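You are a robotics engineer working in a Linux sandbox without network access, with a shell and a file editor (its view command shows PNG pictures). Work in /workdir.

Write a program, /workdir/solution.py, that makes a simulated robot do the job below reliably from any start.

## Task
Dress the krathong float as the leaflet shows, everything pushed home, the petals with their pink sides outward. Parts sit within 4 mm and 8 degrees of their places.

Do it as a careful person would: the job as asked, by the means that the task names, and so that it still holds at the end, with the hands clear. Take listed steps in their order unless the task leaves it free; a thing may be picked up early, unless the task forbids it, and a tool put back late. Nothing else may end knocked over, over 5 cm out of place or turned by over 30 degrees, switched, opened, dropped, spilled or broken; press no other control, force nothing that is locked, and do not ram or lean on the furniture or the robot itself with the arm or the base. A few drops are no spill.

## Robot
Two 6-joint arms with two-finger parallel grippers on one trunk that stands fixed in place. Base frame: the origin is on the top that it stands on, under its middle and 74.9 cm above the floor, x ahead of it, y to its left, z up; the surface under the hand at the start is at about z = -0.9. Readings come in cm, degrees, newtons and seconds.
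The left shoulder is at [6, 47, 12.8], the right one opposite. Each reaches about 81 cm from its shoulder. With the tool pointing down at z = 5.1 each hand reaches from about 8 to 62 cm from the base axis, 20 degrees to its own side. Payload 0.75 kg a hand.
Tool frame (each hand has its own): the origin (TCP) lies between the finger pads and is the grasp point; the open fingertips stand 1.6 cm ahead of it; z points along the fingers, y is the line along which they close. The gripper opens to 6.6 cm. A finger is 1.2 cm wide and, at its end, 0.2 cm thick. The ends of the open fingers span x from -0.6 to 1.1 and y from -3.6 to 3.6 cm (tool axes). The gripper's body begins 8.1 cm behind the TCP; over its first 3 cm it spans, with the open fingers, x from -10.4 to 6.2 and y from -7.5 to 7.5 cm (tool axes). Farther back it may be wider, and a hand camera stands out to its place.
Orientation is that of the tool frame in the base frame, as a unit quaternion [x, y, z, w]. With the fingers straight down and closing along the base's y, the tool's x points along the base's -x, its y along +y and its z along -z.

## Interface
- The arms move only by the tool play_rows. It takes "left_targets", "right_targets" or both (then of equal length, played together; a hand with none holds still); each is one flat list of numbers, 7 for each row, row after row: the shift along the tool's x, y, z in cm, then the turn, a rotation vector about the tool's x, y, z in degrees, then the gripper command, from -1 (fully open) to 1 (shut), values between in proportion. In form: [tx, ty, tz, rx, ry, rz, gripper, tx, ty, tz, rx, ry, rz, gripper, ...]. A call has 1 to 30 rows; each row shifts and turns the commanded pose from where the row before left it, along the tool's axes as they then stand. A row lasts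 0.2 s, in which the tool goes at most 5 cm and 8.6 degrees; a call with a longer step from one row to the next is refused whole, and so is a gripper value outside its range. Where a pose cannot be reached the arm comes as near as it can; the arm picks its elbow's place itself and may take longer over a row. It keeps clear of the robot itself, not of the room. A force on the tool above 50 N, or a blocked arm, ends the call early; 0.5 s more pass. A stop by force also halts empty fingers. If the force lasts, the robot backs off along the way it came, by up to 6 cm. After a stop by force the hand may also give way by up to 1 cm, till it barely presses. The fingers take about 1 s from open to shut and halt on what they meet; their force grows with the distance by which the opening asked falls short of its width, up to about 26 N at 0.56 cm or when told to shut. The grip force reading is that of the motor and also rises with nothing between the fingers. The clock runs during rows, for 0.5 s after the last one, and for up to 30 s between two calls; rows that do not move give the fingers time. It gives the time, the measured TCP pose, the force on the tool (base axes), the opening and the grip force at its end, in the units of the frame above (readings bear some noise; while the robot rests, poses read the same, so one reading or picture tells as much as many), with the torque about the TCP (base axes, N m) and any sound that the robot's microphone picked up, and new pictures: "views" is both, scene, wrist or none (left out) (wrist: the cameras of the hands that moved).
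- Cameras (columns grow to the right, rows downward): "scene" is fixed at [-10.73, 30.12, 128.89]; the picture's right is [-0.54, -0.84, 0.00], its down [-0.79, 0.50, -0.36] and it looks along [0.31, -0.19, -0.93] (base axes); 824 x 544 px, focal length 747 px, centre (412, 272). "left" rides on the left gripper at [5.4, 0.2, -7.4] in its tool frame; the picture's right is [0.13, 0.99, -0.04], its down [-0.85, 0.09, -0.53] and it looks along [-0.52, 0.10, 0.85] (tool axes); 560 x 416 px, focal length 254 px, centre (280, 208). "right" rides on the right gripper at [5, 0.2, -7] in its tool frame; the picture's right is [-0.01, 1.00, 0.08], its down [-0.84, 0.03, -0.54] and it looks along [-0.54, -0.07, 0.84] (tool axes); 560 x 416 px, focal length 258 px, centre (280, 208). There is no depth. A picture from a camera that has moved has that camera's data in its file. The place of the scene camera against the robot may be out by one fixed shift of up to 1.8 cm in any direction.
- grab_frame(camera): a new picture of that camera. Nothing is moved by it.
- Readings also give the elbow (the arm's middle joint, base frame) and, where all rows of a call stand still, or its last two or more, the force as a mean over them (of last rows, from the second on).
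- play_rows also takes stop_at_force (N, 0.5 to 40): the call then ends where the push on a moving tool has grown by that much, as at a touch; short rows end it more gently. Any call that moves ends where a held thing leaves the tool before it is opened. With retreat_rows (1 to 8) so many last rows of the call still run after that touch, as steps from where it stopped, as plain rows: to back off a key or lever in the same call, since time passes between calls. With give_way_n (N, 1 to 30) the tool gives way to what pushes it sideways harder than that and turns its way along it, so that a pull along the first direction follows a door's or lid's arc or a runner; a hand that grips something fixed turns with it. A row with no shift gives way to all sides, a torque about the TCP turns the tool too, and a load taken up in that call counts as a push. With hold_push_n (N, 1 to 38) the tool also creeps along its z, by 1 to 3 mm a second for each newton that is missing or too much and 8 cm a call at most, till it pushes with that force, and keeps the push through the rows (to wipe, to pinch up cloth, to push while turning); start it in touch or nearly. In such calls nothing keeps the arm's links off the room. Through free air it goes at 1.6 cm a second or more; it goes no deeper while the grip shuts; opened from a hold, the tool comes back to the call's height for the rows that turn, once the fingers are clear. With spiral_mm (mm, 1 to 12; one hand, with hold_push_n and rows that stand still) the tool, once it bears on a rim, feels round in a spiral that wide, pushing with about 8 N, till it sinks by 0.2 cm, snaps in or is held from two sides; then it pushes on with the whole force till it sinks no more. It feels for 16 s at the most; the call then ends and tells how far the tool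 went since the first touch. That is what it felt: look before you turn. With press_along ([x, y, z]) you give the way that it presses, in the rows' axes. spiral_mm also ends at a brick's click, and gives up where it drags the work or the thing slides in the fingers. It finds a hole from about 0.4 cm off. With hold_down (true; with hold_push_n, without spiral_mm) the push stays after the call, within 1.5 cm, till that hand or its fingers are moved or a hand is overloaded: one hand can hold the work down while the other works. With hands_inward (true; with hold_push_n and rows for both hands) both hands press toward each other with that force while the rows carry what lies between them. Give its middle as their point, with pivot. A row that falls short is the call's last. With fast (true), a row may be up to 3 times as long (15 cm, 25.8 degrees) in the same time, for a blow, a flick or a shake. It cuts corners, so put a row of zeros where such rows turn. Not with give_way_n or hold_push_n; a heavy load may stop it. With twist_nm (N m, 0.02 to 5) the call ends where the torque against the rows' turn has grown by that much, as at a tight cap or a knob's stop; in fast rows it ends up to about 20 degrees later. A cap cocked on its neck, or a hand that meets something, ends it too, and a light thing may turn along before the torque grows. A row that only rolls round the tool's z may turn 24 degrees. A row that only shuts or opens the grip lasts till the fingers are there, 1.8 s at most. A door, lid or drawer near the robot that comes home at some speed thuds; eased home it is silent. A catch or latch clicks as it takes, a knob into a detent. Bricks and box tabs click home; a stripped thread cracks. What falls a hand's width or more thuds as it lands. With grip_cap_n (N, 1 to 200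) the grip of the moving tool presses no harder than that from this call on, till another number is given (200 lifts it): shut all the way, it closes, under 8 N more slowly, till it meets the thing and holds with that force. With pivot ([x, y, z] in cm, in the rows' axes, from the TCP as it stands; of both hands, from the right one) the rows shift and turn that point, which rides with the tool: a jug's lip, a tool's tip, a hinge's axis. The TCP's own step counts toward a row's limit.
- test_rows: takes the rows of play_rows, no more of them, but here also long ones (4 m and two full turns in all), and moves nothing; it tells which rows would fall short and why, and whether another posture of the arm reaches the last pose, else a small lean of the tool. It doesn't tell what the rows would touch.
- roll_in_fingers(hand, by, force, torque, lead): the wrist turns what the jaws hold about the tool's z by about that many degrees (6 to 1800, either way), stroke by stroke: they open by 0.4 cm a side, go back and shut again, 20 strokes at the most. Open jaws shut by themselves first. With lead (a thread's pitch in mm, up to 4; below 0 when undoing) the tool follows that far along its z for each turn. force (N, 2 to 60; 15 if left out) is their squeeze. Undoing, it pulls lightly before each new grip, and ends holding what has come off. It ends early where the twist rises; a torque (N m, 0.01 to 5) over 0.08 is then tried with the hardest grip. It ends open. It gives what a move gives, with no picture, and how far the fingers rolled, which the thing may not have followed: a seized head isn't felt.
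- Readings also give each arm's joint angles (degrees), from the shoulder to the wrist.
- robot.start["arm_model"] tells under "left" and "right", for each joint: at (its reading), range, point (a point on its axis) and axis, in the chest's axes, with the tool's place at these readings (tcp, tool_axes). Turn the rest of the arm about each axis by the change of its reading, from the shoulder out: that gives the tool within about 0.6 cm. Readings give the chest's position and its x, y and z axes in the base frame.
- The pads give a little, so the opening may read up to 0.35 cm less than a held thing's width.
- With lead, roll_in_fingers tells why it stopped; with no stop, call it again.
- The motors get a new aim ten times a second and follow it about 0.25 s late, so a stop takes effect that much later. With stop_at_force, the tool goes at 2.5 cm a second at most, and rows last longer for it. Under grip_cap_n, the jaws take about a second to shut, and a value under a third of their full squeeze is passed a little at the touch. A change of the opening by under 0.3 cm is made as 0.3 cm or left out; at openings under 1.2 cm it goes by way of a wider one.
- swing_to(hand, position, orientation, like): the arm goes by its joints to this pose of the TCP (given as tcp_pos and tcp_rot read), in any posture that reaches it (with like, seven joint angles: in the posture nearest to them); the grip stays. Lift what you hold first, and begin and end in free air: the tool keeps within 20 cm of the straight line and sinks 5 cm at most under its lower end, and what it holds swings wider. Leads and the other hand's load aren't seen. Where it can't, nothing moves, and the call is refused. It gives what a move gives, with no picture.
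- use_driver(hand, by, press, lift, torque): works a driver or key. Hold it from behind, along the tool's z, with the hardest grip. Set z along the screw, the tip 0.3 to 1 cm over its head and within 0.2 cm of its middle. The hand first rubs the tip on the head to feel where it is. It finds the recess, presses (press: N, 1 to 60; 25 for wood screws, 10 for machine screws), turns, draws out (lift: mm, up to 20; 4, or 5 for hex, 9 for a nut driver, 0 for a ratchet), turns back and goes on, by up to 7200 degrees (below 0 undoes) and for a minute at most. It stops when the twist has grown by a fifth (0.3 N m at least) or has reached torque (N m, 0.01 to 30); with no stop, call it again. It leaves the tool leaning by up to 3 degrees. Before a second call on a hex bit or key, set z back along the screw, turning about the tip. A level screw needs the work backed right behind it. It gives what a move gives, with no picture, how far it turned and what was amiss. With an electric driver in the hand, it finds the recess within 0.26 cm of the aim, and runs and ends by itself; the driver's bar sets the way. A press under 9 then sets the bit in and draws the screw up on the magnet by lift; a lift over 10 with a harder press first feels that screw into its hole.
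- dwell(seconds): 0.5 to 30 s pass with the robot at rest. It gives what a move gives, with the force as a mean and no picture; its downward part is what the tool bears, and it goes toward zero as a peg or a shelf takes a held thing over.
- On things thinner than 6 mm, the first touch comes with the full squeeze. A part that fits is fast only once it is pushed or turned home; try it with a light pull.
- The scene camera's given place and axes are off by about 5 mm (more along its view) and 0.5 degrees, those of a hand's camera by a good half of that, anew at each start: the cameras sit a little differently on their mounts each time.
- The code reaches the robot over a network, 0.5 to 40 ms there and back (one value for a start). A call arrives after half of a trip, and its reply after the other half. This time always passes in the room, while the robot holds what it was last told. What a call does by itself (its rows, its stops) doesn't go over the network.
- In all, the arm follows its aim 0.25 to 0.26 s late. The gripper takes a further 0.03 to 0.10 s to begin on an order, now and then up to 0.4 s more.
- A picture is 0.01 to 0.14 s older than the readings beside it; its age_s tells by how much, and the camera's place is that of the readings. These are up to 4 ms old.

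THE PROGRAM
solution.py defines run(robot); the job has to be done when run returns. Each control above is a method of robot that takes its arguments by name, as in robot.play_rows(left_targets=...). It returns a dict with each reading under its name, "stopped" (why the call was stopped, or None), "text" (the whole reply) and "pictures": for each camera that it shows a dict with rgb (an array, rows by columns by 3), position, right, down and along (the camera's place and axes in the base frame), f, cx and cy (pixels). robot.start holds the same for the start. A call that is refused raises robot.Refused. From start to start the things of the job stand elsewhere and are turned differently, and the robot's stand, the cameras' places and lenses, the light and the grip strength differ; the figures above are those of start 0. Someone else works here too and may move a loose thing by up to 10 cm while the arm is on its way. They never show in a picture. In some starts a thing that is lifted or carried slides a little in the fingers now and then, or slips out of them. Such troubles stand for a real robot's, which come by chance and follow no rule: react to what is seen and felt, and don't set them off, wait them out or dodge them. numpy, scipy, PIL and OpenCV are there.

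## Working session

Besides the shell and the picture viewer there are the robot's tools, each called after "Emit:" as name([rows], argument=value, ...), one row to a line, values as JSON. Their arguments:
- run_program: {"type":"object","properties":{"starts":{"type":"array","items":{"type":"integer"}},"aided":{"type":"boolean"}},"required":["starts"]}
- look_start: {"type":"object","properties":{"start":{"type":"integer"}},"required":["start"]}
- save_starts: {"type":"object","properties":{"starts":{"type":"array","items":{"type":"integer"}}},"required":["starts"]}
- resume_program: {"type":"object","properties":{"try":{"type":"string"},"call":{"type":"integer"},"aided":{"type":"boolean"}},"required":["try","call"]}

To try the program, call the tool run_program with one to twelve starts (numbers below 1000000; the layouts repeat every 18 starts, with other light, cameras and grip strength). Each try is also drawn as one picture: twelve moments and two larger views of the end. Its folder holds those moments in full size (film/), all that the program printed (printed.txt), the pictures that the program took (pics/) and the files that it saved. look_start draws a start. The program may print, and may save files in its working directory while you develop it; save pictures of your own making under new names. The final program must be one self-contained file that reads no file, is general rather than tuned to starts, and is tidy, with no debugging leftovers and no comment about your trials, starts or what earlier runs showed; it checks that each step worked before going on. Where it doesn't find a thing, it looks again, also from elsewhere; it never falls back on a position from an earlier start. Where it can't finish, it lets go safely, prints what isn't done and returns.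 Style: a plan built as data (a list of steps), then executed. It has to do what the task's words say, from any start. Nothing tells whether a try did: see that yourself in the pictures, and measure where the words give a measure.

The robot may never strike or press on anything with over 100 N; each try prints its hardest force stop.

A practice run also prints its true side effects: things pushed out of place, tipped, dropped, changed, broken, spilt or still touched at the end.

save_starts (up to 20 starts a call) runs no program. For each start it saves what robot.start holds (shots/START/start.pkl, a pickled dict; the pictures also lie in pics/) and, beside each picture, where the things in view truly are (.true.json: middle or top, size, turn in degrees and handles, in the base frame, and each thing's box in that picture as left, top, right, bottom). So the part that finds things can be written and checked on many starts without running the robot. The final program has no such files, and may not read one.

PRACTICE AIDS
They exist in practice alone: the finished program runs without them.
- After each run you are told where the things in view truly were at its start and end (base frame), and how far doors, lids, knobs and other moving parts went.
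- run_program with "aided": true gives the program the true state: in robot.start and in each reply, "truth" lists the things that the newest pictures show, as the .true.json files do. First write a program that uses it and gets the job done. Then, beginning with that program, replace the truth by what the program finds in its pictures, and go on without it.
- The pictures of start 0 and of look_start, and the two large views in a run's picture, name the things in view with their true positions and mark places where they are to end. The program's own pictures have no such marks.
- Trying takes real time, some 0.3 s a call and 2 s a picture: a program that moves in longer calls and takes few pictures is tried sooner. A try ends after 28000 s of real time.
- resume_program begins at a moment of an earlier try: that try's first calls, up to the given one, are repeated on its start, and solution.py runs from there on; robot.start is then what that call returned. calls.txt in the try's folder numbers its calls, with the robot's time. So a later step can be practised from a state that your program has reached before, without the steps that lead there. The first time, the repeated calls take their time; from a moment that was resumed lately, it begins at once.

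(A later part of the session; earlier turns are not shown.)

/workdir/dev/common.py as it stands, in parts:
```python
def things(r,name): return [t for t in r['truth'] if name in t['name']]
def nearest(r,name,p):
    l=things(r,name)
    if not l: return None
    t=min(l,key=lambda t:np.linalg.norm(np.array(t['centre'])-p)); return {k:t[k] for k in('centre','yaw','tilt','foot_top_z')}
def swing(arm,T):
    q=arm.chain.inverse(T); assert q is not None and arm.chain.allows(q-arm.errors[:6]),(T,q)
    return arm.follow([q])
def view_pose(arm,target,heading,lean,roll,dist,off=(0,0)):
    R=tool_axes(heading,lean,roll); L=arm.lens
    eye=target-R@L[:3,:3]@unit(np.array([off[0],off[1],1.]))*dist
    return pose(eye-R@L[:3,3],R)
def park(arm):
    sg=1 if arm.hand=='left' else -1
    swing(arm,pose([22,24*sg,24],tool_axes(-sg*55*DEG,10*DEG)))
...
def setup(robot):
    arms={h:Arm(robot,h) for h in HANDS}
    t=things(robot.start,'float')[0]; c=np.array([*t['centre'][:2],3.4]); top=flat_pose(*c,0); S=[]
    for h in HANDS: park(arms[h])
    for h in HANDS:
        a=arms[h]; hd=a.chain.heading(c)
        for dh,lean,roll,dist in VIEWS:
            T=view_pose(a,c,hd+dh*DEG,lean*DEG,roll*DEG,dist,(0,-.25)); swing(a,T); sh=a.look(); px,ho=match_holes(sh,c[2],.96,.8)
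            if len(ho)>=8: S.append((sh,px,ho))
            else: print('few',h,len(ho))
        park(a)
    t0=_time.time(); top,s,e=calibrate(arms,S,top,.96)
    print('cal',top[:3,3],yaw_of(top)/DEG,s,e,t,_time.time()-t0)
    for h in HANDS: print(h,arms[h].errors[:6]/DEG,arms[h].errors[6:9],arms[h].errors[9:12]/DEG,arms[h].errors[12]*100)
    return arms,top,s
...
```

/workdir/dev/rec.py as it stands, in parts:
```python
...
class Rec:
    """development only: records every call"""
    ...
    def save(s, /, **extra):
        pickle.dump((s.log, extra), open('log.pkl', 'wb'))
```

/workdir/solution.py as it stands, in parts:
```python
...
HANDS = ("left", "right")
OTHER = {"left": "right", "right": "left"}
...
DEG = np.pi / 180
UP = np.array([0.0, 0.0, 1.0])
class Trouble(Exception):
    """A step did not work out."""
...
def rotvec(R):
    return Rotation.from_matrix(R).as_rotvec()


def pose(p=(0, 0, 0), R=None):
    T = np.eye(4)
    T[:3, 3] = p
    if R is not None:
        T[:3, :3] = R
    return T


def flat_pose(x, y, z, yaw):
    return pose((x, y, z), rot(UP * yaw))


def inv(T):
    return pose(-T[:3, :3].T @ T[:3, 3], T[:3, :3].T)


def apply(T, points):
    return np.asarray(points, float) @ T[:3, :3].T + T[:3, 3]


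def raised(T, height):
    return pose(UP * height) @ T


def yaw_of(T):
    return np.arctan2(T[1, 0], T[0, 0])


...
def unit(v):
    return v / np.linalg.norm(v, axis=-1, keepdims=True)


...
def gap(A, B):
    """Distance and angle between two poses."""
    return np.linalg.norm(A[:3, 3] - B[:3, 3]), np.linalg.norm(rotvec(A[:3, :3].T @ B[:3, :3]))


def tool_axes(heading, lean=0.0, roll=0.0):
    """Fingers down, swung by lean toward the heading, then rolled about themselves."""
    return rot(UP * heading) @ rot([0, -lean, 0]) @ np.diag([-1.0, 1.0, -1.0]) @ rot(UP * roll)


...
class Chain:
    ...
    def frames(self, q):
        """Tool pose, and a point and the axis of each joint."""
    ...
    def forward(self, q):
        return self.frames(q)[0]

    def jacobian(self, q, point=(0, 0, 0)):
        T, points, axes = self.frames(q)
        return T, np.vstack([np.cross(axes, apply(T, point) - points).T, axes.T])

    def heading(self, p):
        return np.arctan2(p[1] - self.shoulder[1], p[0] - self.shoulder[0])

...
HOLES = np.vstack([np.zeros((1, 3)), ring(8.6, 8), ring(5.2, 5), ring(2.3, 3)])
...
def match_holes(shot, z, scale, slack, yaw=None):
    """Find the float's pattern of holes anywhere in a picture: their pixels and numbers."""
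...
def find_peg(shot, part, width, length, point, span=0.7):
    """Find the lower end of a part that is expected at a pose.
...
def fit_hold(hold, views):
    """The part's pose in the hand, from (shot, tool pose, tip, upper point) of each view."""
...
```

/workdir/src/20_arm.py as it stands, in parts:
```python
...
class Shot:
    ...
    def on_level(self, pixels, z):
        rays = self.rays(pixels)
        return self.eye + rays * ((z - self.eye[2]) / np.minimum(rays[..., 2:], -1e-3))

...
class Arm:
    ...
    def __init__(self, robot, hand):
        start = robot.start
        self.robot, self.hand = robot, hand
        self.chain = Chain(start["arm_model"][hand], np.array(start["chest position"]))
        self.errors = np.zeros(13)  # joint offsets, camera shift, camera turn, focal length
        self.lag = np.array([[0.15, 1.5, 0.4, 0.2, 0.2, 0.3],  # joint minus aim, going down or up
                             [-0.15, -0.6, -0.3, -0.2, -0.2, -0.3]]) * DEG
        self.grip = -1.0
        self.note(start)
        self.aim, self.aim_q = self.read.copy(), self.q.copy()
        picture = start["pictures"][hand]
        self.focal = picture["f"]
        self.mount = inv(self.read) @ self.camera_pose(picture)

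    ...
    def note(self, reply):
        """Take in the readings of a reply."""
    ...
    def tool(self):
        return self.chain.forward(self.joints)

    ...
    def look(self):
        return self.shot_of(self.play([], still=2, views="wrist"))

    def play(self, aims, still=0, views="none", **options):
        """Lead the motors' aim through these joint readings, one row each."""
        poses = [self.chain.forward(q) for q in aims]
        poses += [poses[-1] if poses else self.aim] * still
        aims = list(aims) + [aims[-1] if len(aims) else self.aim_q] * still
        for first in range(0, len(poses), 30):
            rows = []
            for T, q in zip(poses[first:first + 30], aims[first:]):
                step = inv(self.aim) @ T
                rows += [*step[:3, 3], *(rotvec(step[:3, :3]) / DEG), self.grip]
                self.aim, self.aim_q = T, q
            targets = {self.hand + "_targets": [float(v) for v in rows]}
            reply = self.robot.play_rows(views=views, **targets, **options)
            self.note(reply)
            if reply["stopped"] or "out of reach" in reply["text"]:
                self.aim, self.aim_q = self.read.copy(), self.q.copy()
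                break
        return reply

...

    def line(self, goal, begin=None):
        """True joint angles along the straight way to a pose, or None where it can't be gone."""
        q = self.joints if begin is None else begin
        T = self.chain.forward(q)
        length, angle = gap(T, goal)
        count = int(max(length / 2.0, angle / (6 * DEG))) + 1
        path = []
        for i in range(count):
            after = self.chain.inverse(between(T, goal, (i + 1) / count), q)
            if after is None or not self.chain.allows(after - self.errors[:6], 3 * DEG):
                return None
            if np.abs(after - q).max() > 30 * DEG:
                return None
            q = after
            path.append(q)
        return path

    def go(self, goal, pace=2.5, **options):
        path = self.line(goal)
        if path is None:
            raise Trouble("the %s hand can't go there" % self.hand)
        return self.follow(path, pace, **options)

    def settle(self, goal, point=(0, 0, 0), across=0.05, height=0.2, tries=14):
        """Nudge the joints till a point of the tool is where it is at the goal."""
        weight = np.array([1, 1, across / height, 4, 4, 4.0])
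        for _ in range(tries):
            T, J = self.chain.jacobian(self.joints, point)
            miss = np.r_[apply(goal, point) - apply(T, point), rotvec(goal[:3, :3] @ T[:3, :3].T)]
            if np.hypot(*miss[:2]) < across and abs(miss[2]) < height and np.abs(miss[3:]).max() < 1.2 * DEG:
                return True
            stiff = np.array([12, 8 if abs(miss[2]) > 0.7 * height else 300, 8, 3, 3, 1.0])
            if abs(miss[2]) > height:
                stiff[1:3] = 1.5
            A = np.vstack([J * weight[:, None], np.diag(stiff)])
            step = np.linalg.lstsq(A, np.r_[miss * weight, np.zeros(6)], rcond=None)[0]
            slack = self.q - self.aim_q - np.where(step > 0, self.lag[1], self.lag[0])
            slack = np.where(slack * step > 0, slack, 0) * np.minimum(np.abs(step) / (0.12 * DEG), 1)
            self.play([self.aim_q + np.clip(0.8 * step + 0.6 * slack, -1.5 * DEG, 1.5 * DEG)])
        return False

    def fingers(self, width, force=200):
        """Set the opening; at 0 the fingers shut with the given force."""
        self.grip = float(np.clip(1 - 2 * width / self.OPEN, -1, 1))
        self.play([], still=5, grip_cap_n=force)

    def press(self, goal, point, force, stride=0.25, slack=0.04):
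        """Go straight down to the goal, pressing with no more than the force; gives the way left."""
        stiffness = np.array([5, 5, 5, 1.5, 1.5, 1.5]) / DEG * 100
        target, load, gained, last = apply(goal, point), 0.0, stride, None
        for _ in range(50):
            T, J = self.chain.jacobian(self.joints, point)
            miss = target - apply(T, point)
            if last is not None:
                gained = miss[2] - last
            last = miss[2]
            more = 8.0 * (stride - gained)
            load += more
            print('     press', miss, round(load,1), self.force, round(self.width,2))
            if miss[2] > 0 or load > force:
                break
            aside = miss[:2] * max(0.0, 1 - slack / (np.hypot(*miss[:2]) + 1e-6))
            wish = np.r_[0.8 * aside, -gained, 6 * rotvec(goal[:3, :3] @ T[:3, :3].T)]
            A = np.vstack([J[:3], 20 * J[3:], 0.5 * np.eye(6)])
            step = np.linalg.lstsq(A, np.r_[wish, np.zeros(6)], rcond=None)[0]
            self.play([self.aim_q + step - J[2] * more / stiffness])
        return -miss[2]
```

```bash
cd /workdir && python3 - <<'E'
s=open('src/20_arm.py').read()
a=s.index('    def play(self'); b=s.index('    def line(self'); c=s.index('    def settle(self')
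new1='''    def resume(self):
        """Give the motors a known aim where the arm stands, since rows only count from the last one."""
        self.aim_q = self.q - self.sag
        self.aim = self.chain.forward(self.aim_q)
        self.note(self.robot.swing_to(
            hand=self.hand, position=self.aim[:3, 3].tolist(), like=(np.insert(self.aim_q, 2, 0) / DEG).tolist(),
            orientation=Rotation.from_matrix(self.aim[:3, :3]).as_quat().tolist()))

    def play(self, aims, still=0, views="none", **options):
        """Lead the motors' aim through these joint readings, one row each."""
        before = self.q
        aims = [self.aim_q, *aims]
        way = np.sign(aims[-1] - aims[max(len(aims) - 3, 0)])
        aims = aims[1:] + aims[-1:] * still
        for first in range(0, len(aims), 30):
            rows = []
            for q in aims[first:first + 30]:
                T = self.chain.forward(q)
                step = inv(self.aim) @ T
                rows += [*step[:3, 3], *(rotvec(step[:3, :3]) / DEG), self.grip]
                self.aim, self.aim_q = T, q
            targets = {self.hand + "_targets": [float(v) for v in rows]}
            reply = self.robot.play_rows(views=views, **targets, **options)
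            self.note(reply)
            if reply["stopped"] or "out of reach" in reply["text"]:
                self.resume()
                raise Trouble("the %s hand was stopped" % self.hand)
        lag, band = self.q - self.aim_q, self.band(self.q)
        sliding = (self.q - before) * way > 0.1 * DEG
        self.sag = np.where(sliding, lag + way * band, np.clip(self.sag, lag - band, lag + band))
        return reply

    def load(self, q):
        """How far the arm is stretched out, 1 being usual."""
        wrist = self.chain.frames(q)[1][4]
        return (np.hypot(*(wrist - self.chain.shoulder)[:2]) + 10) / 52

    def band(self, q):
        """How far friction lets each joint trail its aim, either way."""
        return np.array([0.1, self.load(q), 0.2, 0.15, 0.12, 0.15]) * DEG

    def follow(self, path, pace=2.5, **options):
        """Go through true joint angles, aiming past them by what weight and friction hold back."""
        aims, last = [self.aim_q], self.joints
        side = np.clip((self.aim_q - self.q + self.sag) / self.band(self.q), -1, 1)
        for q in path:
            side = np.clip(side + (q - last) / (0.08 * DEG), -1, 1)
            self.sag[1] *= self.load(q) / self.load(last)
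            goal, begin = q - self.errors[:6] - self.sag + side * self.band(q), aims[-1]
            length, angle = gap(self.chain.forward(begin), self.chain.forward(goal))
            count = int(max(length / pace, angle / (6.5 * DEG), np.abs(goal - begin).max() / (7 * DEG))) + 1
            aims += [begin + (goal - begin) * (i + 1) / count for i in range(count)]
            last = q
        return self.play(aims[1:], **options)

'''
new2='''    def fingers(self, width, force=200):
        """Set the opening; at 0 the fingers shut with the given force."""
        self.grip = float(np.clip(1 - 2 * width / self.OPEN, -1, 1))
        self.play([], still=3, grip_cap_n=force)

    def miss(self, goal, point):
        return apply(goal, point) - apply(self.tool, point)

    def nudge(self, goal, point, rise, slack=0.02):
        """One small step up or down that brings a tool point onto the goal's plumb line; gives the rise made."""
        T, J = self.chain.jacobian(self.joints, point)
        miss = self.miss(goal, point)
        aside = miss[:2] * max(0.0, 1 - slack / (np.hypot(*miss[:2]) + 1e-6))
        turn = rotvec(goal[:3, :3] @ T[:3, :3].T)
        turn *= max(0.0, 1 - 0.6 * DEG / (np.linalg.norm(turn) + 1e-6))
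        weight = np.array([1, 1, 1 if rise else 0.15, 6, 6, 6])
        side = (self.aim_q - self.q + self.sag) / self.band(self.q)
        cost = np.array([3, 1 if rise else 300, 1, 1, 1, 0.3])
        for _ in range(2):
            A = np.vstack([J * weight[:, None], np.diag(cost)])
            step = np.linalg.lstsq(A, np.r_[np.r_[aside, rise, turn] * weight, np.zeros(6)], rcond=None)[0]
            cost = np.where(step * side < 0, cost + [10, 0, 8, 3, 3, 1], cost)
        self.follow([self.joints + step])
        return miss[2] - self.miss(goal, point)[2]

    def sink(self, goal, point=(0, 0, 0), within=0.05):
        """Come down onto a goal from a little above it."""
        for _ in range(16):
            miss = self.miss(goal, point)
            if miss[2] > -0.12 and np.hypot(*miss[:2]) < within:
                return
            self.nudge(goal, point, max(0.8 * miss[2], -0.5) if miss[2] < -0.12 else 0)
            within += 0.003

    def press(self, goal, point, give, stride, slack):
        """Go down to the goal, but end where the arm has given way by so much; gives the way left."""
        short, sag = 0.0, self.sag.copy()
        for _ in range(25):
            if self.miss(goal, point)[2] > 0 or short > give:
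                break
            short = max(0.0, short + stride + self.nudge(goal, point, -stride, slack))
            print('     press', self.miss(goal, point), round(short, 2), self.force, round(self.width, 2))
        self.sag = sag
        return -self.miss(goal, point)[2]

    def draw(self, point, height):
        """Pull a tool point straight up."""
        goal = raised(self.tool, height)
        for _ in range(15):
            if self.miss(goal, point)[2] < 0:
                return
            self.nudge(goal, point, 0.55, 0.04)
            print('     draw', self.miss(goal, point), self.force)
'''
s=s[:a]+new1+s[b:c]+new2
s=s.replace('''        self.lag = np.array([[0.15, 1.5, 0.4, 0.2, 0.2, 0.3],  # joint minus aim, going down or up
                             [-0.15, -0.6, -0.3, -0.2, -0.2, -0.3]]) * DEG
''','''        self.sag = np.array([0, 1, 0.4, 0, 0, 0]) * DEG  # joint minus aim, without friction
''')
open('src/20_arm.py','w').write(s)
E
python3 - <<'E'
s=open('/workdir/dev/common.py').read()
s=s.replace("    for h in HANDS: park(arms[h])","    for h in HANDS: arms[h].resume(); park(arms[h])")
s+='''
FL=[[35.9,.9],[37,0],[34.3,-2.3],[38.6,-3],[38.8,-3.1],[34.9,-4.7],[39.2,-3.1],[36.4,-2.1],[38.8,-2.1],[36.7,-2.7],[33.3,-5.7],[35.4,-6.6],[36.4,-3.1],[39.8,-2.3],[34.7,1.8],[39.9,-7],[40.6,-1.5],[36.5,2.1]]
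def layout(st): return int(np.linalg.norm(np.array(FL)-things(st,'float')[0]['centre'][:2],axis=1).argmin())
'''
open('/workdir/dev/common.py','w').write(s)
E
cat > dev/e7.py <<'E'

def run(robot):
    robot=Rec(robot); arms={}; top=s=None; marks=[]
    try:
        st=robot.start; k=layout(st)
        arms,top,s=setup(robot); R,L=arms['right'],arms['left']
        def rep(a,name,tag,p=None): print(tag,robot.n,'t',robot.last['time'],round(_time.time()-t0),'tool',a.tool[:3,3],'w',a.width,nearest(robot.last,name,a.tool[:3,3] if p is None else p) if robot.last.get('truth') else '')
        t0=_time.time()
        def job(a,name,c,hi,h,lean,grip,peg,depth,wide,side=-1):
            o=arms[OTHER[a.hand]]; hole=apply(top,HOLES[hi]*s); print('=====',name,hi)
            t=nearest(st,name,c); c=np.array([*t['centre'][:2],t['foot_top_z'][0]]); H=t['foot_top_z'][1]-c[2]
            if name=='petal': y0=(t['yaw']+90)*DEG; y1=yaw_of(top)+(hi-1)*45*DEG+np.pi; hd=side*90*DEG
            else: y0=a.chain.heading(c); y1=a.chain.heading(hole); hd=0
            Gp=pose([0,0,h*s],tool_axes(hd,lean*DEG)); G=flat_pose(*c,y0)@Gp
            a.fingers(wide); swing(a,raised(G,H-h+8)); a.go(raised(G,H-h+4)); a.look(); t=nearest(robot.last,name,c); c[:2]=t['centre'][:2]
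            P0=flat_pose(*c,y0)
            if name=='petal': P0=P0@pose([.45,0,0])
            G=P0@Gp; a.go(raised(G,1),1); n=robot.n; print('before sink',a.miss(G,(0,0,0))); a.sink(G); print('sink',robot.n-n,a.miss(G,(0,0,0))); hold=inv(a.tool)@P0
            a.fingers(0,grip); a.draw(hold[:3,3],2.2); a.go(raised(G,13)); a.look(); rep(a,name,'up')
            S=top[:3,3]+[-13,0,3]; hs=a.chain.heading(S)-hd
            swing(a,flat_pose(*S+UP*6,hs)@inv(hold)); a.go(flat_pose(*S,hs)@inv(hold))
            swing(o,view_pose(o,S+UP*3,o.chain.heading(S),35*DEG,0,23,(0,-.25)))
            for dy in (0,30,60,-30,-60):
                try: swing(a,flat_pose(*S,hs+dy*DEG)@inv(hold)); a.look(); o.look(); marks.append((name,a.hand,robot.n))
                except (Trouble,AssertionError) as e: print(dy,e)
            park(o); swing(a,flat_pose(*S+UP*3,hs)@inv(hold))
            P=flat_pose(*hole,y1); swing(a,raised(P,5)@inv(hold)); a.go(raised(P,1.5)@inv(hold),1)
            swing(o,view_pose(o,hole+UP*1,o.chain.heading(hole),40*DEG,0,23,(0,-.25)))
            def gauge(hold):
                V=[]
                for sh in (a.look(),o.look()):
                    px,ho=match_holes(sh,top[2,3],s,.3,yaw_of(top)); d=sh.on_level(px,top[2,3])-apply(top,HOLES[ho]*s)
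                    if len(ho)>1: sh.camera[:2,3]-=np.median(d,0)[:2]
                    if sh.arm is a: d0=np.median(d,0) if len(ho)>1 else np.zeros(3); T=pose(-d0)@a.tool
                    w=peg[0] if name!='petal' else abs(unit(np.cross(UP,sh.eye-hole))@P[:3,:2])@[.3,1.1]
                    tip,up,sc,im=find_peg(sh,T@hold,w,*peg[1:]); V.append((sh,T,tip,up))
                h2,f=fit_hold(hold,V); print('  hold',robot.n,(inv(hold)@h2)[:3,3],rotvec((inv(hold)@h2)[:3,:3])/DEG,f[6:],d0); return h2,d0
            offs=[(0,0)]+[(r*x,r*y) for r in (.08,.16,.24,.32) for x,y in((1,0),(-1,0),(0,1),(0,-1))]; dead=set()
            for off in offs+[(0,0)]:
                if tuple(np.sign(off)) in dead: continue
                hold,d0=gauge(hold); tip=hold[:3,3]
                Q=pose(d0)@P@pose([*off,0])@inv(hold); n=robot.n; a.sink(raised(Q,.3),tip); n=robot.n-n
                where=lambda: apply(inv(pose(d0)@P),apply(a.tool,tip))
                w0=where(); left=a.press(raised(Q,-.5),tip,.3,.2,.03); print('TRIAL',off,'sink calls',n,w0,'->',where(),'IN' if left<.15 else 'MISS',flush=True)
                if left>=.15 and any(off): dead.add(tuple(np.sign(off)))
                a.draw(tip,1.3)
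            hold,d0=gauge(hold); tip=hold[:3,3]; Q=pose(d0)@P@inv(hold); a.sink(raised(Q,.3),tip); a.press(raised(Q,-.5),tip,.3,.2,.03)
            print('left',a.press(raised(Q,-2.5),tip,.6,.4,.08)); a.look(); o.look(); rep(a,name,'pressed')
            a.fingers(wide); a.look(); o.look(); rep(a,name,'loose'); a.fingers(0,grip); print('left',a.press(raised(Q,-3.5),tip,2,.4,.08)); a.look(); o.look(); rep(a,name,'hard')
            a.fingers(wide); a.go(raised(a.tool,H-h+4),1); a.look(); o.look(); rep(a,name,'released',hole); print(hole); park(o); park(a)
        M=[np.array(t['centre']) for t in things(st,'marigold')]; Pt=[np.array(t['centre']) for t in things(st,'petal')]
        if k in(0,5): job(L,'petal',np.array([15,15,5]),5,5,35,25,(0,1.2,0),2.4,3)
        if k in(1,6): job(R,'incense',np.array([45,-17,8]),14,12,25,20,(.25,2,0),2.6,2.5)
        if k==2: job(R,'candle',np.array([40,-25,5]),0,8,30,20,(1.15,2,0),2.6,3)
        if k==3: job(R,'marigold',np.array([20,-15,5]),11,3.8,25,15,(.35,1.2,.4),2.6,5)
        if k==4:
            S=np.array([24,-12,6.])
            for w in (6.6,1.0):
              R.fingers(w)
              swing(L,view_pose(L,S+UP*6,L.chain.heading(S),35*DEG,0,30,(0,-.25)))
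              for roll in range(-150,151,30)[::1 if w>2 else -1]:
                try: swing(R,pose(S+UP*5,tool_axes(R.chain.heading(S),15*DEG,roll*DEG))); L.look(); marks.append(('grip',w,robot.n))
                except Trouble as e: print(e)
    finally:
        robot.save(errors={h:a.errors for h,a in arms.items()},top=top,s=s,marks=marks)
        print(' '*2000)
E
cat src/*.py dev/rec.py dev/common.py dev/e7.py > solution.py
```

```text
(no output)
```

Emit:
run_program(starts=[0,1,2,3,4,5,6], aided=true)

```text
start 0: the program ran to its end; ended at 290 s after 262 calls; force stops 0; side effects: none; picture: runs/011_start0/film.png
truly, at the start (base frame, cm): banana trunk float middle [35.9, 0.9, 1.1], turned -88.0 degrees; marigold middle [26.1, -19.3, 2.4], turned -30.0 degrees; marigold middle [26.8, -26.7, 2.4], turned -40.0 degrees; marigold middle [27.4, -34.2, 2.4], turned 15.0 degrees; marigold middle [33.4, -22.2, 2.4], turned -160.0 degrees; marigold middle [34.1, -30.1, 2.4], turned -44.0 degrees; folded leaf petal middle [18.6, 32.6, 4.8], turned -80.0 degrees; folded leaf petal middle [20.6, 21.8, 4.8], turned -80.0 degrees; folded leaf petal middle [26.1, 33.9, 4.8], turned -80.0 degrees; folded leaf petal middle [28.0, 23.1, 4.8], turned -80.0 degrees; folded leaf petal middle [33.5, 35.3, 4.8], turned -80.0 degrees; folded leaf petal middle [35.5, 24.5, 4.8], turned -80.0 degrees; folded leaf petal middle [41.0, 36.6, 4.8], turned -80.0 degrees; folded leaf petal middle [42.9, 25.8, 4.8], turned -80.0 degrees; yellow candle middle [41.2, -25.5, 4.9], turned -156.0 degrees; incense stick middle [48.0, -17.0, 8.1], turned -85.0 degrees
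truly, at the end (base frame, cm): banana trunk float middle [36.0, 0.9, 1.1], turned -89.0 degrees; marigold middle [26.1, -19.3, 2.4], turned -30.0 degrees; marigold middle [26.8, -26.7, 2.4], turned -40.0 degrees; marigold middle [27.4, -34.2, 2.4], turned 15.0 degrees; marigold middle [33.4, -22.2, 2.4], turned -160.0 degrees; marigold middle [34.1, -30.1, 2.4], turned -44.0 degrees; folded leaf petal middle [18.6, 32.6, 4.8], turned -80.0 degrees; folded leaf petal middle [31.2, 4.9, 3.9], turned -29.0 degrees; folded leaf petal middle [28.0, 23.1, 4.8], turned -80.0 degrees; folded leaf petal middle [33.5, 35.3, 4.8], turned -80.0 degrees; folded leaf petal middle [35.5, 24.5, 4.8], turned -80.0 degrees; folded leaf petal middle [41.0, 36.6, 4.8], turned -80.0 degrees; folded leaf petal middle [42.9, 25.8, 4.8], turned -80.0 degrees; yellow candle middle [41.2, -25.5, 4.9], turned -156.0 degrees; incense stick middle [48.0, -17.0, 8.1], turned -85.0 degrees; incense stick middle [48.5, -24.7, 8.1], turned -85.0 degrees
9.7] 0.79
     press [-0.07  0.24 -2.49] 1.6 [-4.1 10.  21. ] 0.79
     press [-0.07  0.24 -2.49] 2.0 [-5.   8.6 22.4] 0.79
     press [-0.07  0.24 -2.48] 2.39 [-5.3  9.8 24.9] 0.79
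left 2.4816714808531577
hard 256 t 279.1 401 tool [27.94  1.5   6.98] w 0.79 {'centre': [27.9, 2.5, 7.5], 'yaw': -85.0, 'tilt': 29, 'foot_top_z': [2.6, 12.4]}
released 260 t 285.0 410 tool [27.76  2.48 10.99] w 2.99 {'centre': [31.2, 4.9, 3.9], 'yaw': -29.0, 'tilt': 90, 'foot_top_z': [2.6, 5.2]}
[27.47  0.81  3.02]

start 1: the program ran to its end; ended at 274 s after 235 calls; force stops 0; side effects: none; picture: runs/011_start1/film.png
truly, at the start (base frame, cm): banana trunk float middle [37.0, 0.0, 1.6], turned -85.0 degrees; marigold middle [25.4, -18.4, 2.7], turned -32.0 degrees; marigold middle [25.5, -25.4, 2.7], turned 52.0 degrees; marigold middle [25.5, -32.3, 2.7], turned -103.0 degrees; marigold middle [31.9, -21.6, 2.7], turned -51.0 degrees; marigold middle [32.0, -29.0, 2.7], turned -31.0 degrees; folded leaf petal middle [22.0, 36.0, 5.0], turned -88.0 degrees; folded leaf petal middle [22.4, 25.8, 5.0], turned -88.0 degrees; folded leaf petal middle [29.0, 36.3, 5.0], turned -88.0 degrees; folded leaf petal middle [29.4, 26.1, 5.0], turned -88.0 degrees; folded leaf petal middle [36.0, 36.6, 5.0], turned -88.0 degrees; folded leaf petal middle [36.5, 26.4, 5.0], turned -88.0 degrees; folded leaf petal middle [43.0, 36.9, 5.0], turned -87.0 degrees; folded leaf petal middle [43.5, 26.7, 5.0], turned -88.0 degrees; yellow candle middle [38.9, -25.2, 5.1], turned 127.0 degrees; incense stick middle [45.5, -17.7, 8.1], turned -89.0 degrees
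truly, at the end (base frame, cm): banana trunk float middle [37.0, 0.1, 1.6], turned -85.0 degrees; marigold middle [25.3, -18.5, 2.7], turned -32.0 degrees; marigold middle [25.4, -25.4, 2.7], turned 52.0 degrees; marigold middle [25.5, -32.3, 2.7], turned -103.0 degrees; marigold middle [31.8, -21.6, 2.7], turned -50.0 degrees; marigold middle [31.9, -29.0, 2.7], turned -31.0 degrees; folded leaf petal middle [22.4, 25.8, 5.0], turned -88.0 degrees; folded leaf petal middle [29.4, 26.1, 5.0], turned -88.0 degrees; folded leaf petal middle [36.0, 36.6, 5.0], turned -88.0 degrees; folded leaf petal middle [36.5, 26.4, 5.0], turned -88.0 degrees; folded leaf petal middle [43.0, 36.9, 5.0], turned -87.0 degrees; folded leaf petal middle [43.5, 26.7, 5.0], turned -88.0 degrees; yellow candle middle [38.8, -25.2, 5.1], turned 127.0 degrees; incense stick middle [39.4, 0.5, 9.4], turned -77.0 degrees; incense stick middle [45.5, -25.2, 8.1], turned -89.0 degrees; incense stick middle [45.8, -32.3, 8.1], turned -89.0 degrees
.5] 0.34
     press [-0.14 -0.19 -0.8 ] 1.58 [-1.9 -4.5 11.4] 0.34
     press [-0.2  -0.28 -0.56] 1.74 [ 4.2  6.6 14.3] 0.35
     press [-0.12 -0.27 -0.54] 2.12 [ 6.   8.5 13.6] 0.34
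left 0.5365619706738265
hard 229 t 262.5 300 tool [39.15  0.18 11.05] w 0.34 {'centre': [39.3, 0.5, 9.4], 'yaw': -77.0, 'tilt': 2, 'foot_top_z': [1.5, 17.3]}
released 233 t 268.4 307 tool [38.7  -0.27 16.68] w 2.54 {'centre': [39.4, 0.5, 9.4], 'yaw': -77.0, 'tilt': 3, 'foot_top_z': [1.5, 17.3]}
[39.42  0.48  3.49]

start 2: the program ran to its end; ended at 320 s after 300 calls; force stops 0; side effects: none; picture: runs/011_start2/film.png
truly, at the start (base frame, cm): banana trunk float middle [34.3, -2.3, 1.4], turned -93.0 degrees; marigold middle [22.6, -28.2, 2.5], turned 128.0 degrees; marigold middle [23.1, -35.3, 2.5], turned 32.0 degrees; marigold middle [28.9, -23.9, 2.5], turned -105.0 degrees; marigold middle [29.5, -31.5, 2.5], turned 114.0 degrees; folded leaf petal middle [17.0, 32.4, 4.8], turned -85.0 degrees; folded leaf petal middle [17.9, 22.1, 4.8], turned -85.0 degrees; folded leaf petal middle [24.1, 33.0, 4.8], turned -85.0 degrees; folded leaf petal middle [25.0, 22.7, 4.8], turned -85.0 degrees; folded leaf petal middle [31.3, 33.7, 4.8], turned -85.0 degrees; folded leaf petal middle [32.2, 23.3, 4.8], turned -85.0 degrees; folded leaf petal middle [38.4, 34.3, 4.8], turned -85.0 degrees; folded leaf petal middle [39.3, 24.0, 4.8], turned -85.0 degrees; yellow candle middle [36.2, -27.2, 5.0], turned -89.0 degrees; incense stick middle [42.5, -19.0, 8.0], turned -86.0 degrees; incense stick middle [43.4, -26.4, 8.0], turned -86.0 degrees
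truly, at the end (base frame, cm): banana trunk float middle [34.2, -2.8, 1.4], turned -93.0 degrees; marigold middle [22.0, -21.1, 2.5], turned -130.0 degrees; marigold middle [23.1, -35.2, 2.5], turned 32.0 degrees; marigold middle [28.9, -23.9, 2.5], turned -105.0 degrees; marigold middle [29.4, -31.4, 2.5], turned 114.0 degrees; folded leaf petal middle [17.0, 32.4, 4.8], turned -85.0 degrees; folded leaf petal middle [17.9, 22.1, 4.8], turned -85.0 degrees; folded leaf petal middle [24.1, 33.0, 4.8], turned -85.0 degrees; folded leaf petal middle [25.0, 22.7, 4.8], turned -85.0 degrees; folded leaf petal middle [31.3, 33.7, 4.8], turned -85.0 degrees; folded leaf petal middle [32.2, 23.3, 4.8], turned -85.0 degrees; folded leaf petal middle [38.4, 34.3, 4.8], turned -85.0 degrees; folded leaf petal middle [39.3, 24.0, 4.8], turned -85.0 degrees; yellow candle middle [34.2, -2.8, 6.3], turned -64.0 degrees; incense stick middle [42.5, -18.9, 8.0], turned -86.0 degrees; incense stick middle [43.4, -26.4, 8.0], turned -86.0 degrees
] 1.03
     press [-0.17 -0.33 -0.41] 1.5 [ 4.1  4.5 17.4] 1.03
     press [-0.09 -0.13 -0.14] 1.63 [-0.7 -2.2 24.6] 1.1
     press [-0.03 -0.04  0.33] 1.56 [ 0.4  1.4 26.6] 1.06
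left -0.33476771572778574
hard 294 t 309.8 381 tool [34.59 -2.51  7.09] w 1.03 {'centre': [34.3, -2.3, 6.3], 'yaw': -63.0, 'tilt': 0, 'foot_top_z': [1.3, 11.4]}
released 298 t 315.1 390 tool [33.47 -3.85  7.12] w 3.04 {'centre': [34.2, -2.8, 6.3], 'yaw': -64.0, 'tilt': 0, 'foot_top_z': [1.3, 11.4]}
[34.46 -2.66  3.26]

start 3: the program ran to its end; ended at 316 s after 284 calls; force stops 0; side effects: none; picture: runs/011_start3/film.png
truly, at the start (base frame, cm): banana trunk float middle [38.6, -3.0, 1.0], turned -74.0 degrees; marigold middle [27.9, -23.8, 2.2], turned 112.0 degrees; marigold middle [28.6, -31.0, 2.2], turned 39.0 degrees; marigold middle [29.2, -38.1, 2.2], turned 9.0 degrees; marigold middle [34.9, -26.5, 2.2], turned 85.0 degrees; marigold middle [35.6, -34.2, 2.2], turned 71.0 degrees; folded leaf petal middle [20.7, 32.0, 4.5], turned -89.0 degrees; folded leaf petal middle [20.8, 21.5, 4.5], turned -89.0 degrees; folded leaf petal middle [28.0, 32.1, 4.5], turned -89.0 degrees; folded leaf petal middle [28.1, 21.6, 4.5], turned -89.0 degrees; folded leaf petal middle [35.3, 32.3, 4.5], turned -89.0 degrees; folded leaf petal middle [35.4, 21.7, 4.5], turned -89.0 degrees; folded leaf petal middle [42.6, 32.4, 4.5], turned -89.0 degrees; folded leaf petal middle [42.7, 21.8, 4.5], turned -89.0 degrees; incense stick middle [48.7, -21.3, 7.7], turned -85.0 degrees; incense stick middle [49.8, -29.1, 7.7], turned -85.0 degrees
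truly, at the end (base frame, cm): banana trunk float middle [38.1, -4.3, 1.0], turned -72.0 degrees; marigold middle [33.4, -2.8, 3.5], turned 118.0 degrees; marigold middle [28.6, -30.8, 2.2], turned 39.0 degrees; marigold middle [35.0, -26.4, 2.2], turned 85.0 degrees; marigold middle [35.6, -34.0, 2.2], turned 71.0 degrees; folded leaf petal middle [20.7, 32.0, 4.5], turned -89.0 degrees; folded leaf petal middle [20.8, 21.5, 4.5], turned -89.0 degrees; folded leaf petal middle [28.1, 21.6, 4.5], turned -89.0 degrees; folded leaf petal middle [35.3, 32.3, 4.5], turned -89.0 degrees; folded leaf petal middle [35.4, 21.7, 4.5], turned -89.0 degrees; folded leaf petal middle [42.6, 32.4, 4.5], turned -89.0 degrees; folded leaf petal middle [42.7, 21.8, 4.5], turned -89.0 degrees; yellow candle middle [42.5, -29.6, 4.7], turned -80.0 degrees; incense stick middle [49.2, -21.1, 7.7], turned -85.0 degrees; incense stick middle [49.5, -29.2, 7.7], turned -85.0 degrees; incense stick middle [50.5, -36.9, 7.7], turned -85.0 degrees
.9 16.6] 2.24
     press [-0.3  -0.25 -1.8 ] 1.6 [ 7.2  6.  19.2] 2.27
     press [-0.26 -0.24 -1.8 ] 2.0 [ 7.6  6.  22.4] 2.3
     press [-0.23 -0.23 -1.77] 2.38 [12.4 10.5 23. ] 2.3
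left 1.7735847713372488
hard 278 t 305.3 440 tool [33.83 -1.41  4.84] w 2.3 {'centre': [33.9, -1.6, 3.6], 'yaw': 133.0, 'tilt': 5, 'foot_top_z': [0.9, 6.3]}
released 282 t 310.9 452 tool [32.22 -2.52  6.27] w 4.98 {'centre': [33.2, -2.8, 3.9], 'yaw': 118.0, 'tilt': 7, 'foot_top_z': [1.1, 6.7]}
[33.45 -1.58  2.85]

start 4: the program ran to its end; ended at 155 s after 90 calls; force stops 0; side effects: none; picture: runs/011_start4/film.png
truly, at the start (base frame, cm): banana trunk float middle [38.8, -3.1, 1.2], turned -86.0 degrees; marigold middle [28.0, -24.7, 2.4], turned -99.0 degrees; marigold middle [28.6, -31.9, 2.4], turned 160.0 degrees; marigold middle [29.3, -39.1, 2.4], turned -95.0 degrees; marigold middle [35.0, -27.5, 2.4], turned -160.0 degrees; marigold middle [35.7, -35.1, 2.4], turned 58.0 degrees; folded leaf petal middle [23.0, 32.0, 4.7], turned -86.0 degrees; folded leaf petal middle [23.7, 21.5, 4.7], turned -86.0 degrees; folded leaf petal middle [30.3, 32.4, 4.7], turned -86.0 degrees; folded leaf petal middle [30.9, 21.9, 4.7], turned -86.0 degrees; folded leaf petal middle [37.5, 32.9, 4.7], turned -86.0 degrees; folded leaf petal middle [38.2, 22.4, 4.7], turned -86.0 degrees; folded leaf petal middle [44.8, 33.4, 4.7], turned -86.0 degrees; folded leaf petal middle [45.5, 22.9, 4.7], turned -86.0 degrees; yellow candle middle [42.5, -30.6, 4.9], turned -174.0 degrees; incense stick middle [48.7, -22.1, 7.9], turned -85.0 degrees
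truly, at the end (base frame, cm): banana trunk float middle [38.8, -3.1, 1.2], turned -86.0 degrees; marigold middle [28.0, -24.7, 2.4], turned -99.0 degrees; marigold middle [28.6, -31.9, 2.4], turned 160.0 degrees; marigold middle [29.3, -39.1, 2.4], turned -95.0 degrees; marigold middle [35.0, -27.5, 2.4], turned -160.0 degrees; marigold middle [35.7, -35.1, 2.4], turned 58.0 degrees; folded leaf petal middle [23.0, 32.0, 4.7], turned -86.0 degrees; folded leaf petal middle [23.7, 21.5, 4.7], turned -86.0 degrees; folded leaf petal middle [30.3, 32.4, 4.7], turned -86.0 degrees; folded leaf petal middle [30.9, 21.9, 4.7], turned -86.0 degrees; folded leaf petal middle [37.5, 32.9, 4.7], turned -86.0 degrees; folded leaf petal middle [38.2, 22.4, 4.7], turned -86.0 degrees; folded leaf petal middle [44.8, 33.4, 4.7], turned -86.0 degrees; folded leaf petal middle [45.5, 22.9, 4.7], turned -86.0 degrees; yellow candle middle [42.5, -30.6, 4.9], turned -174.0 degrees; incense stick middle [48.7, -22.1, 7.9], turned -85.0 degrees
cal [38.74 -2.97  3.04] 4.005362518503938 0.9564729446973272 0.13298522206180508 {'name': 'banana trunk float', 'centre': [38.8, -3.1, 1.2], 'size': [19.1, 19.1, 3.8], 'yaw': -86.0, 'tilt': 0, 'foot_top_z': [-0.7, 3.1]} 0.8047151565551758
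left [ 0.23  0.08  0.33 -0.78 -0.16 -2.31] [-0.14  0.28  0.21] [0.08 0.03 0.05] 0.17123599875174172
right [ 0.25  0.12 -0.2  -0.23  0.12  3.32] [-0.04  0.11  0.18] [0.07 0.16 0.17] -0.021242057571332025

start 5: the program ran to its end; ended at 295 s after 264 calls; force stops 0; side effects: none; picture: runs/011_start5/film.png
truly, at the start (base frame, cm): banana trunk float middle [34.9, -4.7, 1.6], turned -96.0 degrees; marigold middle [21.2, -21.8, 2.8], turned -171.0 degrees; marigold middle [20.8, -29.1, 2.8], turned -25.0 degrees; marigold middle [20.5, -36.4, 2.8], turned -81.0 degrees; marigold middle [27.8, -25.5, 2.8], turned -95.0 degrees; marigold middle [27.4, -33.3, 2.8], turned -99.0 degrees; folded leaf petal middle [21.4, 34.6, 5.1], turned -94.0 degrees; folded leaf petal middle [20.7, 24.0, 5.1], turned -94.0 degrees; folded leaf petal middle [28.8, 34.1, 5.1], turned -94.0 degrees; folded leaf petal middle [28.1, 23.5, 5.1], turned -94.0 degrees; folded leaf petal middle [36.2, 33.7, 5.1], turned -94.0 degrees; folded leaf petal middle [35.5, 23.0, 5.1], turned -94.0 degrees; folded leaf petal middle [43.5, 33.2, 5.1], turned -94.0 degrees; folded leaf petal middle [42.8, 22.5, 5.1], turned -94.0 degrees; yellow candle middle [34.9, -29.8, 5.3], turned 103.0 degrees; incense stick middle [42.4, -22.2, 8.4], turned -93.0 degrees
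truly, at the end (base frame, cm): banana trunk float middle [35.0, -5.0, 1.6], turned -95.0 degrees; marigold middle [21.2, -21.8, 2.8], turned -171.0 degrees; marigold middle [20.8, -29.1, 2.8], turned -25.0 degrees; marigold middle [20.5, -36.4, 2.8], turned -81.0 degrees; marigold middle [27.8, -25.5, 2.8], turned -95.0 degrees; marigold middle [27.4, -33.3, 2.8], turned -99.0 degrees; folded leaf petal middle [21.4, 34.7, 5.1], turned -94.0 degrees; folded leaf petal middle [26.4, 2.8, 1.7], turned 9.0 degrees; folded leaf petal middle [28.8, 34.2, 5.1], turned -94.0 degrees; folded leaf petal middle [28.1, 23.5, 5.1], turned -94.0 degrees; folded leaf petal middle [36.2, 33.7, 5.1], turned -94.0 degrees; folded leaf petal middle [35.4, 23.0, 5.1], turned -94.0 degrees; folded leaf petal middle [43.5, 33.2, 5.1], turned -94.0 degrees; folded leaf petal middle [42.8, 22.5, 5.1], turned -94.0 degrees; yellow candle middle [34.9, -29.8, 5.3], turned 103.0 degrees; incense stick middle [42.4, -22.2, 8.4], turned -93.0 degrees
.1  9.6] 0.0
     press [-0.06  0.22 -0.59] 1.47 [-1.4 -1.5 13. ] 0.0
     press [-0.08  0.18 -0.58] 1.86 [ 0.3 -1.4 15.9] 0.0
     press [-0.15  0.17 -0.6 ] 2.29 [ 2.3 -2.1 17.3] 0.0
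left 0.5994857390833781
hard 258 t 282.1 404 tool [27.6  -1.42  5.03] w 0.0 {'centre': [26.4, 3.0, 1.9], 'yaw': 14.0, 'tilt': 118, 'foot_top_z': [-0.9, 4.6]}
released 262 t 288.4 413 tool [27.36 -0.83 11.36] w 3.0 {'centre': [26.4, 2.8, 1.7], 'yaw': 9.0, 'tilt': 114, 'foot_top_z': [-0.9, 4.3]}
[26.34 -3.79  3.5 ]

start 6: the program ran to its end; ended at 296 s after 258 calls; force stops 0; side effects: none; picture: runs/011_start6/film.png
truly, at the start (base frame, cm): banana trunk float middle [39.2, -3.1, 1.6], turned -88.0 degrees; marigold middle [28.7, -27.2, 2.9], turned -121.0 degrees; marigold middle [30.0, -34.5, 2.9], turned 77.0 degrees; marigold middle [31.3, -41.7, 2.9], turned -32.0 degrees; marigold middle [36.1, -29.4, 2.9], turned -33.0 degrees; marigold middle [37.5, -37.1, 2.9], turned 38.0 degrees; folded leaf petal middle [20.0, 31.6, 5.3], turned -85.0 degrees; folded leaf petal middle [21.1, 20.9, 5.3], turned -85.0 degrees; folded leaf petal middle [27.5, 32.3, 5.3], turned -85.0 degrees; folded leaf petal middle [28.5, 21.5, 5.3], turned -85.0 degrees; folded leaf petal middle [34.9, 33.0, 5.3], turned -85.0 degrees; folded leaf petal middle [35.9, 22.2, 5.3], turned -85.0 degrees; folded leaf petal middle [42.4, 33.7, 5.3], turned -85.0 degrees; folded leaf petal middle [43.4, 22.9, 5.3], turned -85.0 degrees; yellow candle middle [44.0, -31.9, 5.4], turned -128.0 degrees; incense stick middle [50.1, -23.0, 8.6], turned -80.0 degrees
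truly, at the end (base frame, cm): banana trunk float middle [39.2, -3.1, 1.6], turned -88.0 degrees; marigold middle [28.7, -27.2, 2.9], turned -121.0 degrees; marigold middle [30.0, -34.5, 2.9], turned 77.0 degrees; marigold middle [31.3, -41.7, 2.9], turned -32.0 degrees; marigold middle [36.1, -29.4, 2.9], turned -33.0 degrees; marigold middle [37.5, -37.1, 2.9], turned 38.0 degrees; folded leaf petal middle [20.0, 31.6, 5.3], turned -85.0 degrees; folded leaf petal middle [21.1, 20.9, 5.3], turned -85.0 degrees; folded leaf petal middle [27.5, 32.3, 5.3], turned -85.0 degrees; folded leaf petal middle [28.5, 21.5, 5.3], turned -85.0 degrees; folded leaf petal middle [34.9, 33.0, 5.3], turned -85.0 degrees; folded leaf petal middle [35.9, 22.2, 5.3], turned -85.0 degrees; folded leaf petal middle [42.4, 33.7, 5.3], turned -85.0 degrees; yellow candle middle [44.1, -32.0, 5.4], turned -128.0 degrees; incense stick middle [41.7, -2.8, 9.9], turned -51.0 degrees; incense stick middle [51.5, -30.8, 8.6], turned -80.0 degrees
] 0.38
     press [-0.17 -0.27 -0.97] 1.56 [-2.4 -3.  18.2] 0.38
     press [-0.15 -0.27 -0.97] 1.96 [ 3.   4.8 23.3] 0.38
     press [-0.16 -0.24 -0.85] 2.24 [ 2.3  4.3 23.1] 0.38
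left 0.8532952799972691
hard 252 t 285.1 330 tool [41.55 -2.79 12.67] w 0.38 {'centre': [41.7, -2.9, 9.9], 'yaw': -51.0, 'tilt': 2, 'foot_top_z': [1.5, 18.4]}
released 256 t 290.7 336 tool [41.03 -3.53 15.43] w 2.48 {'centre': [41.7, -2.8, 9.9], 'yaw': -51.0, 'tilt': 3, 'foot_top_z': [1.5, 18.4]}
[41.21 -2.95  3.6 ]
```

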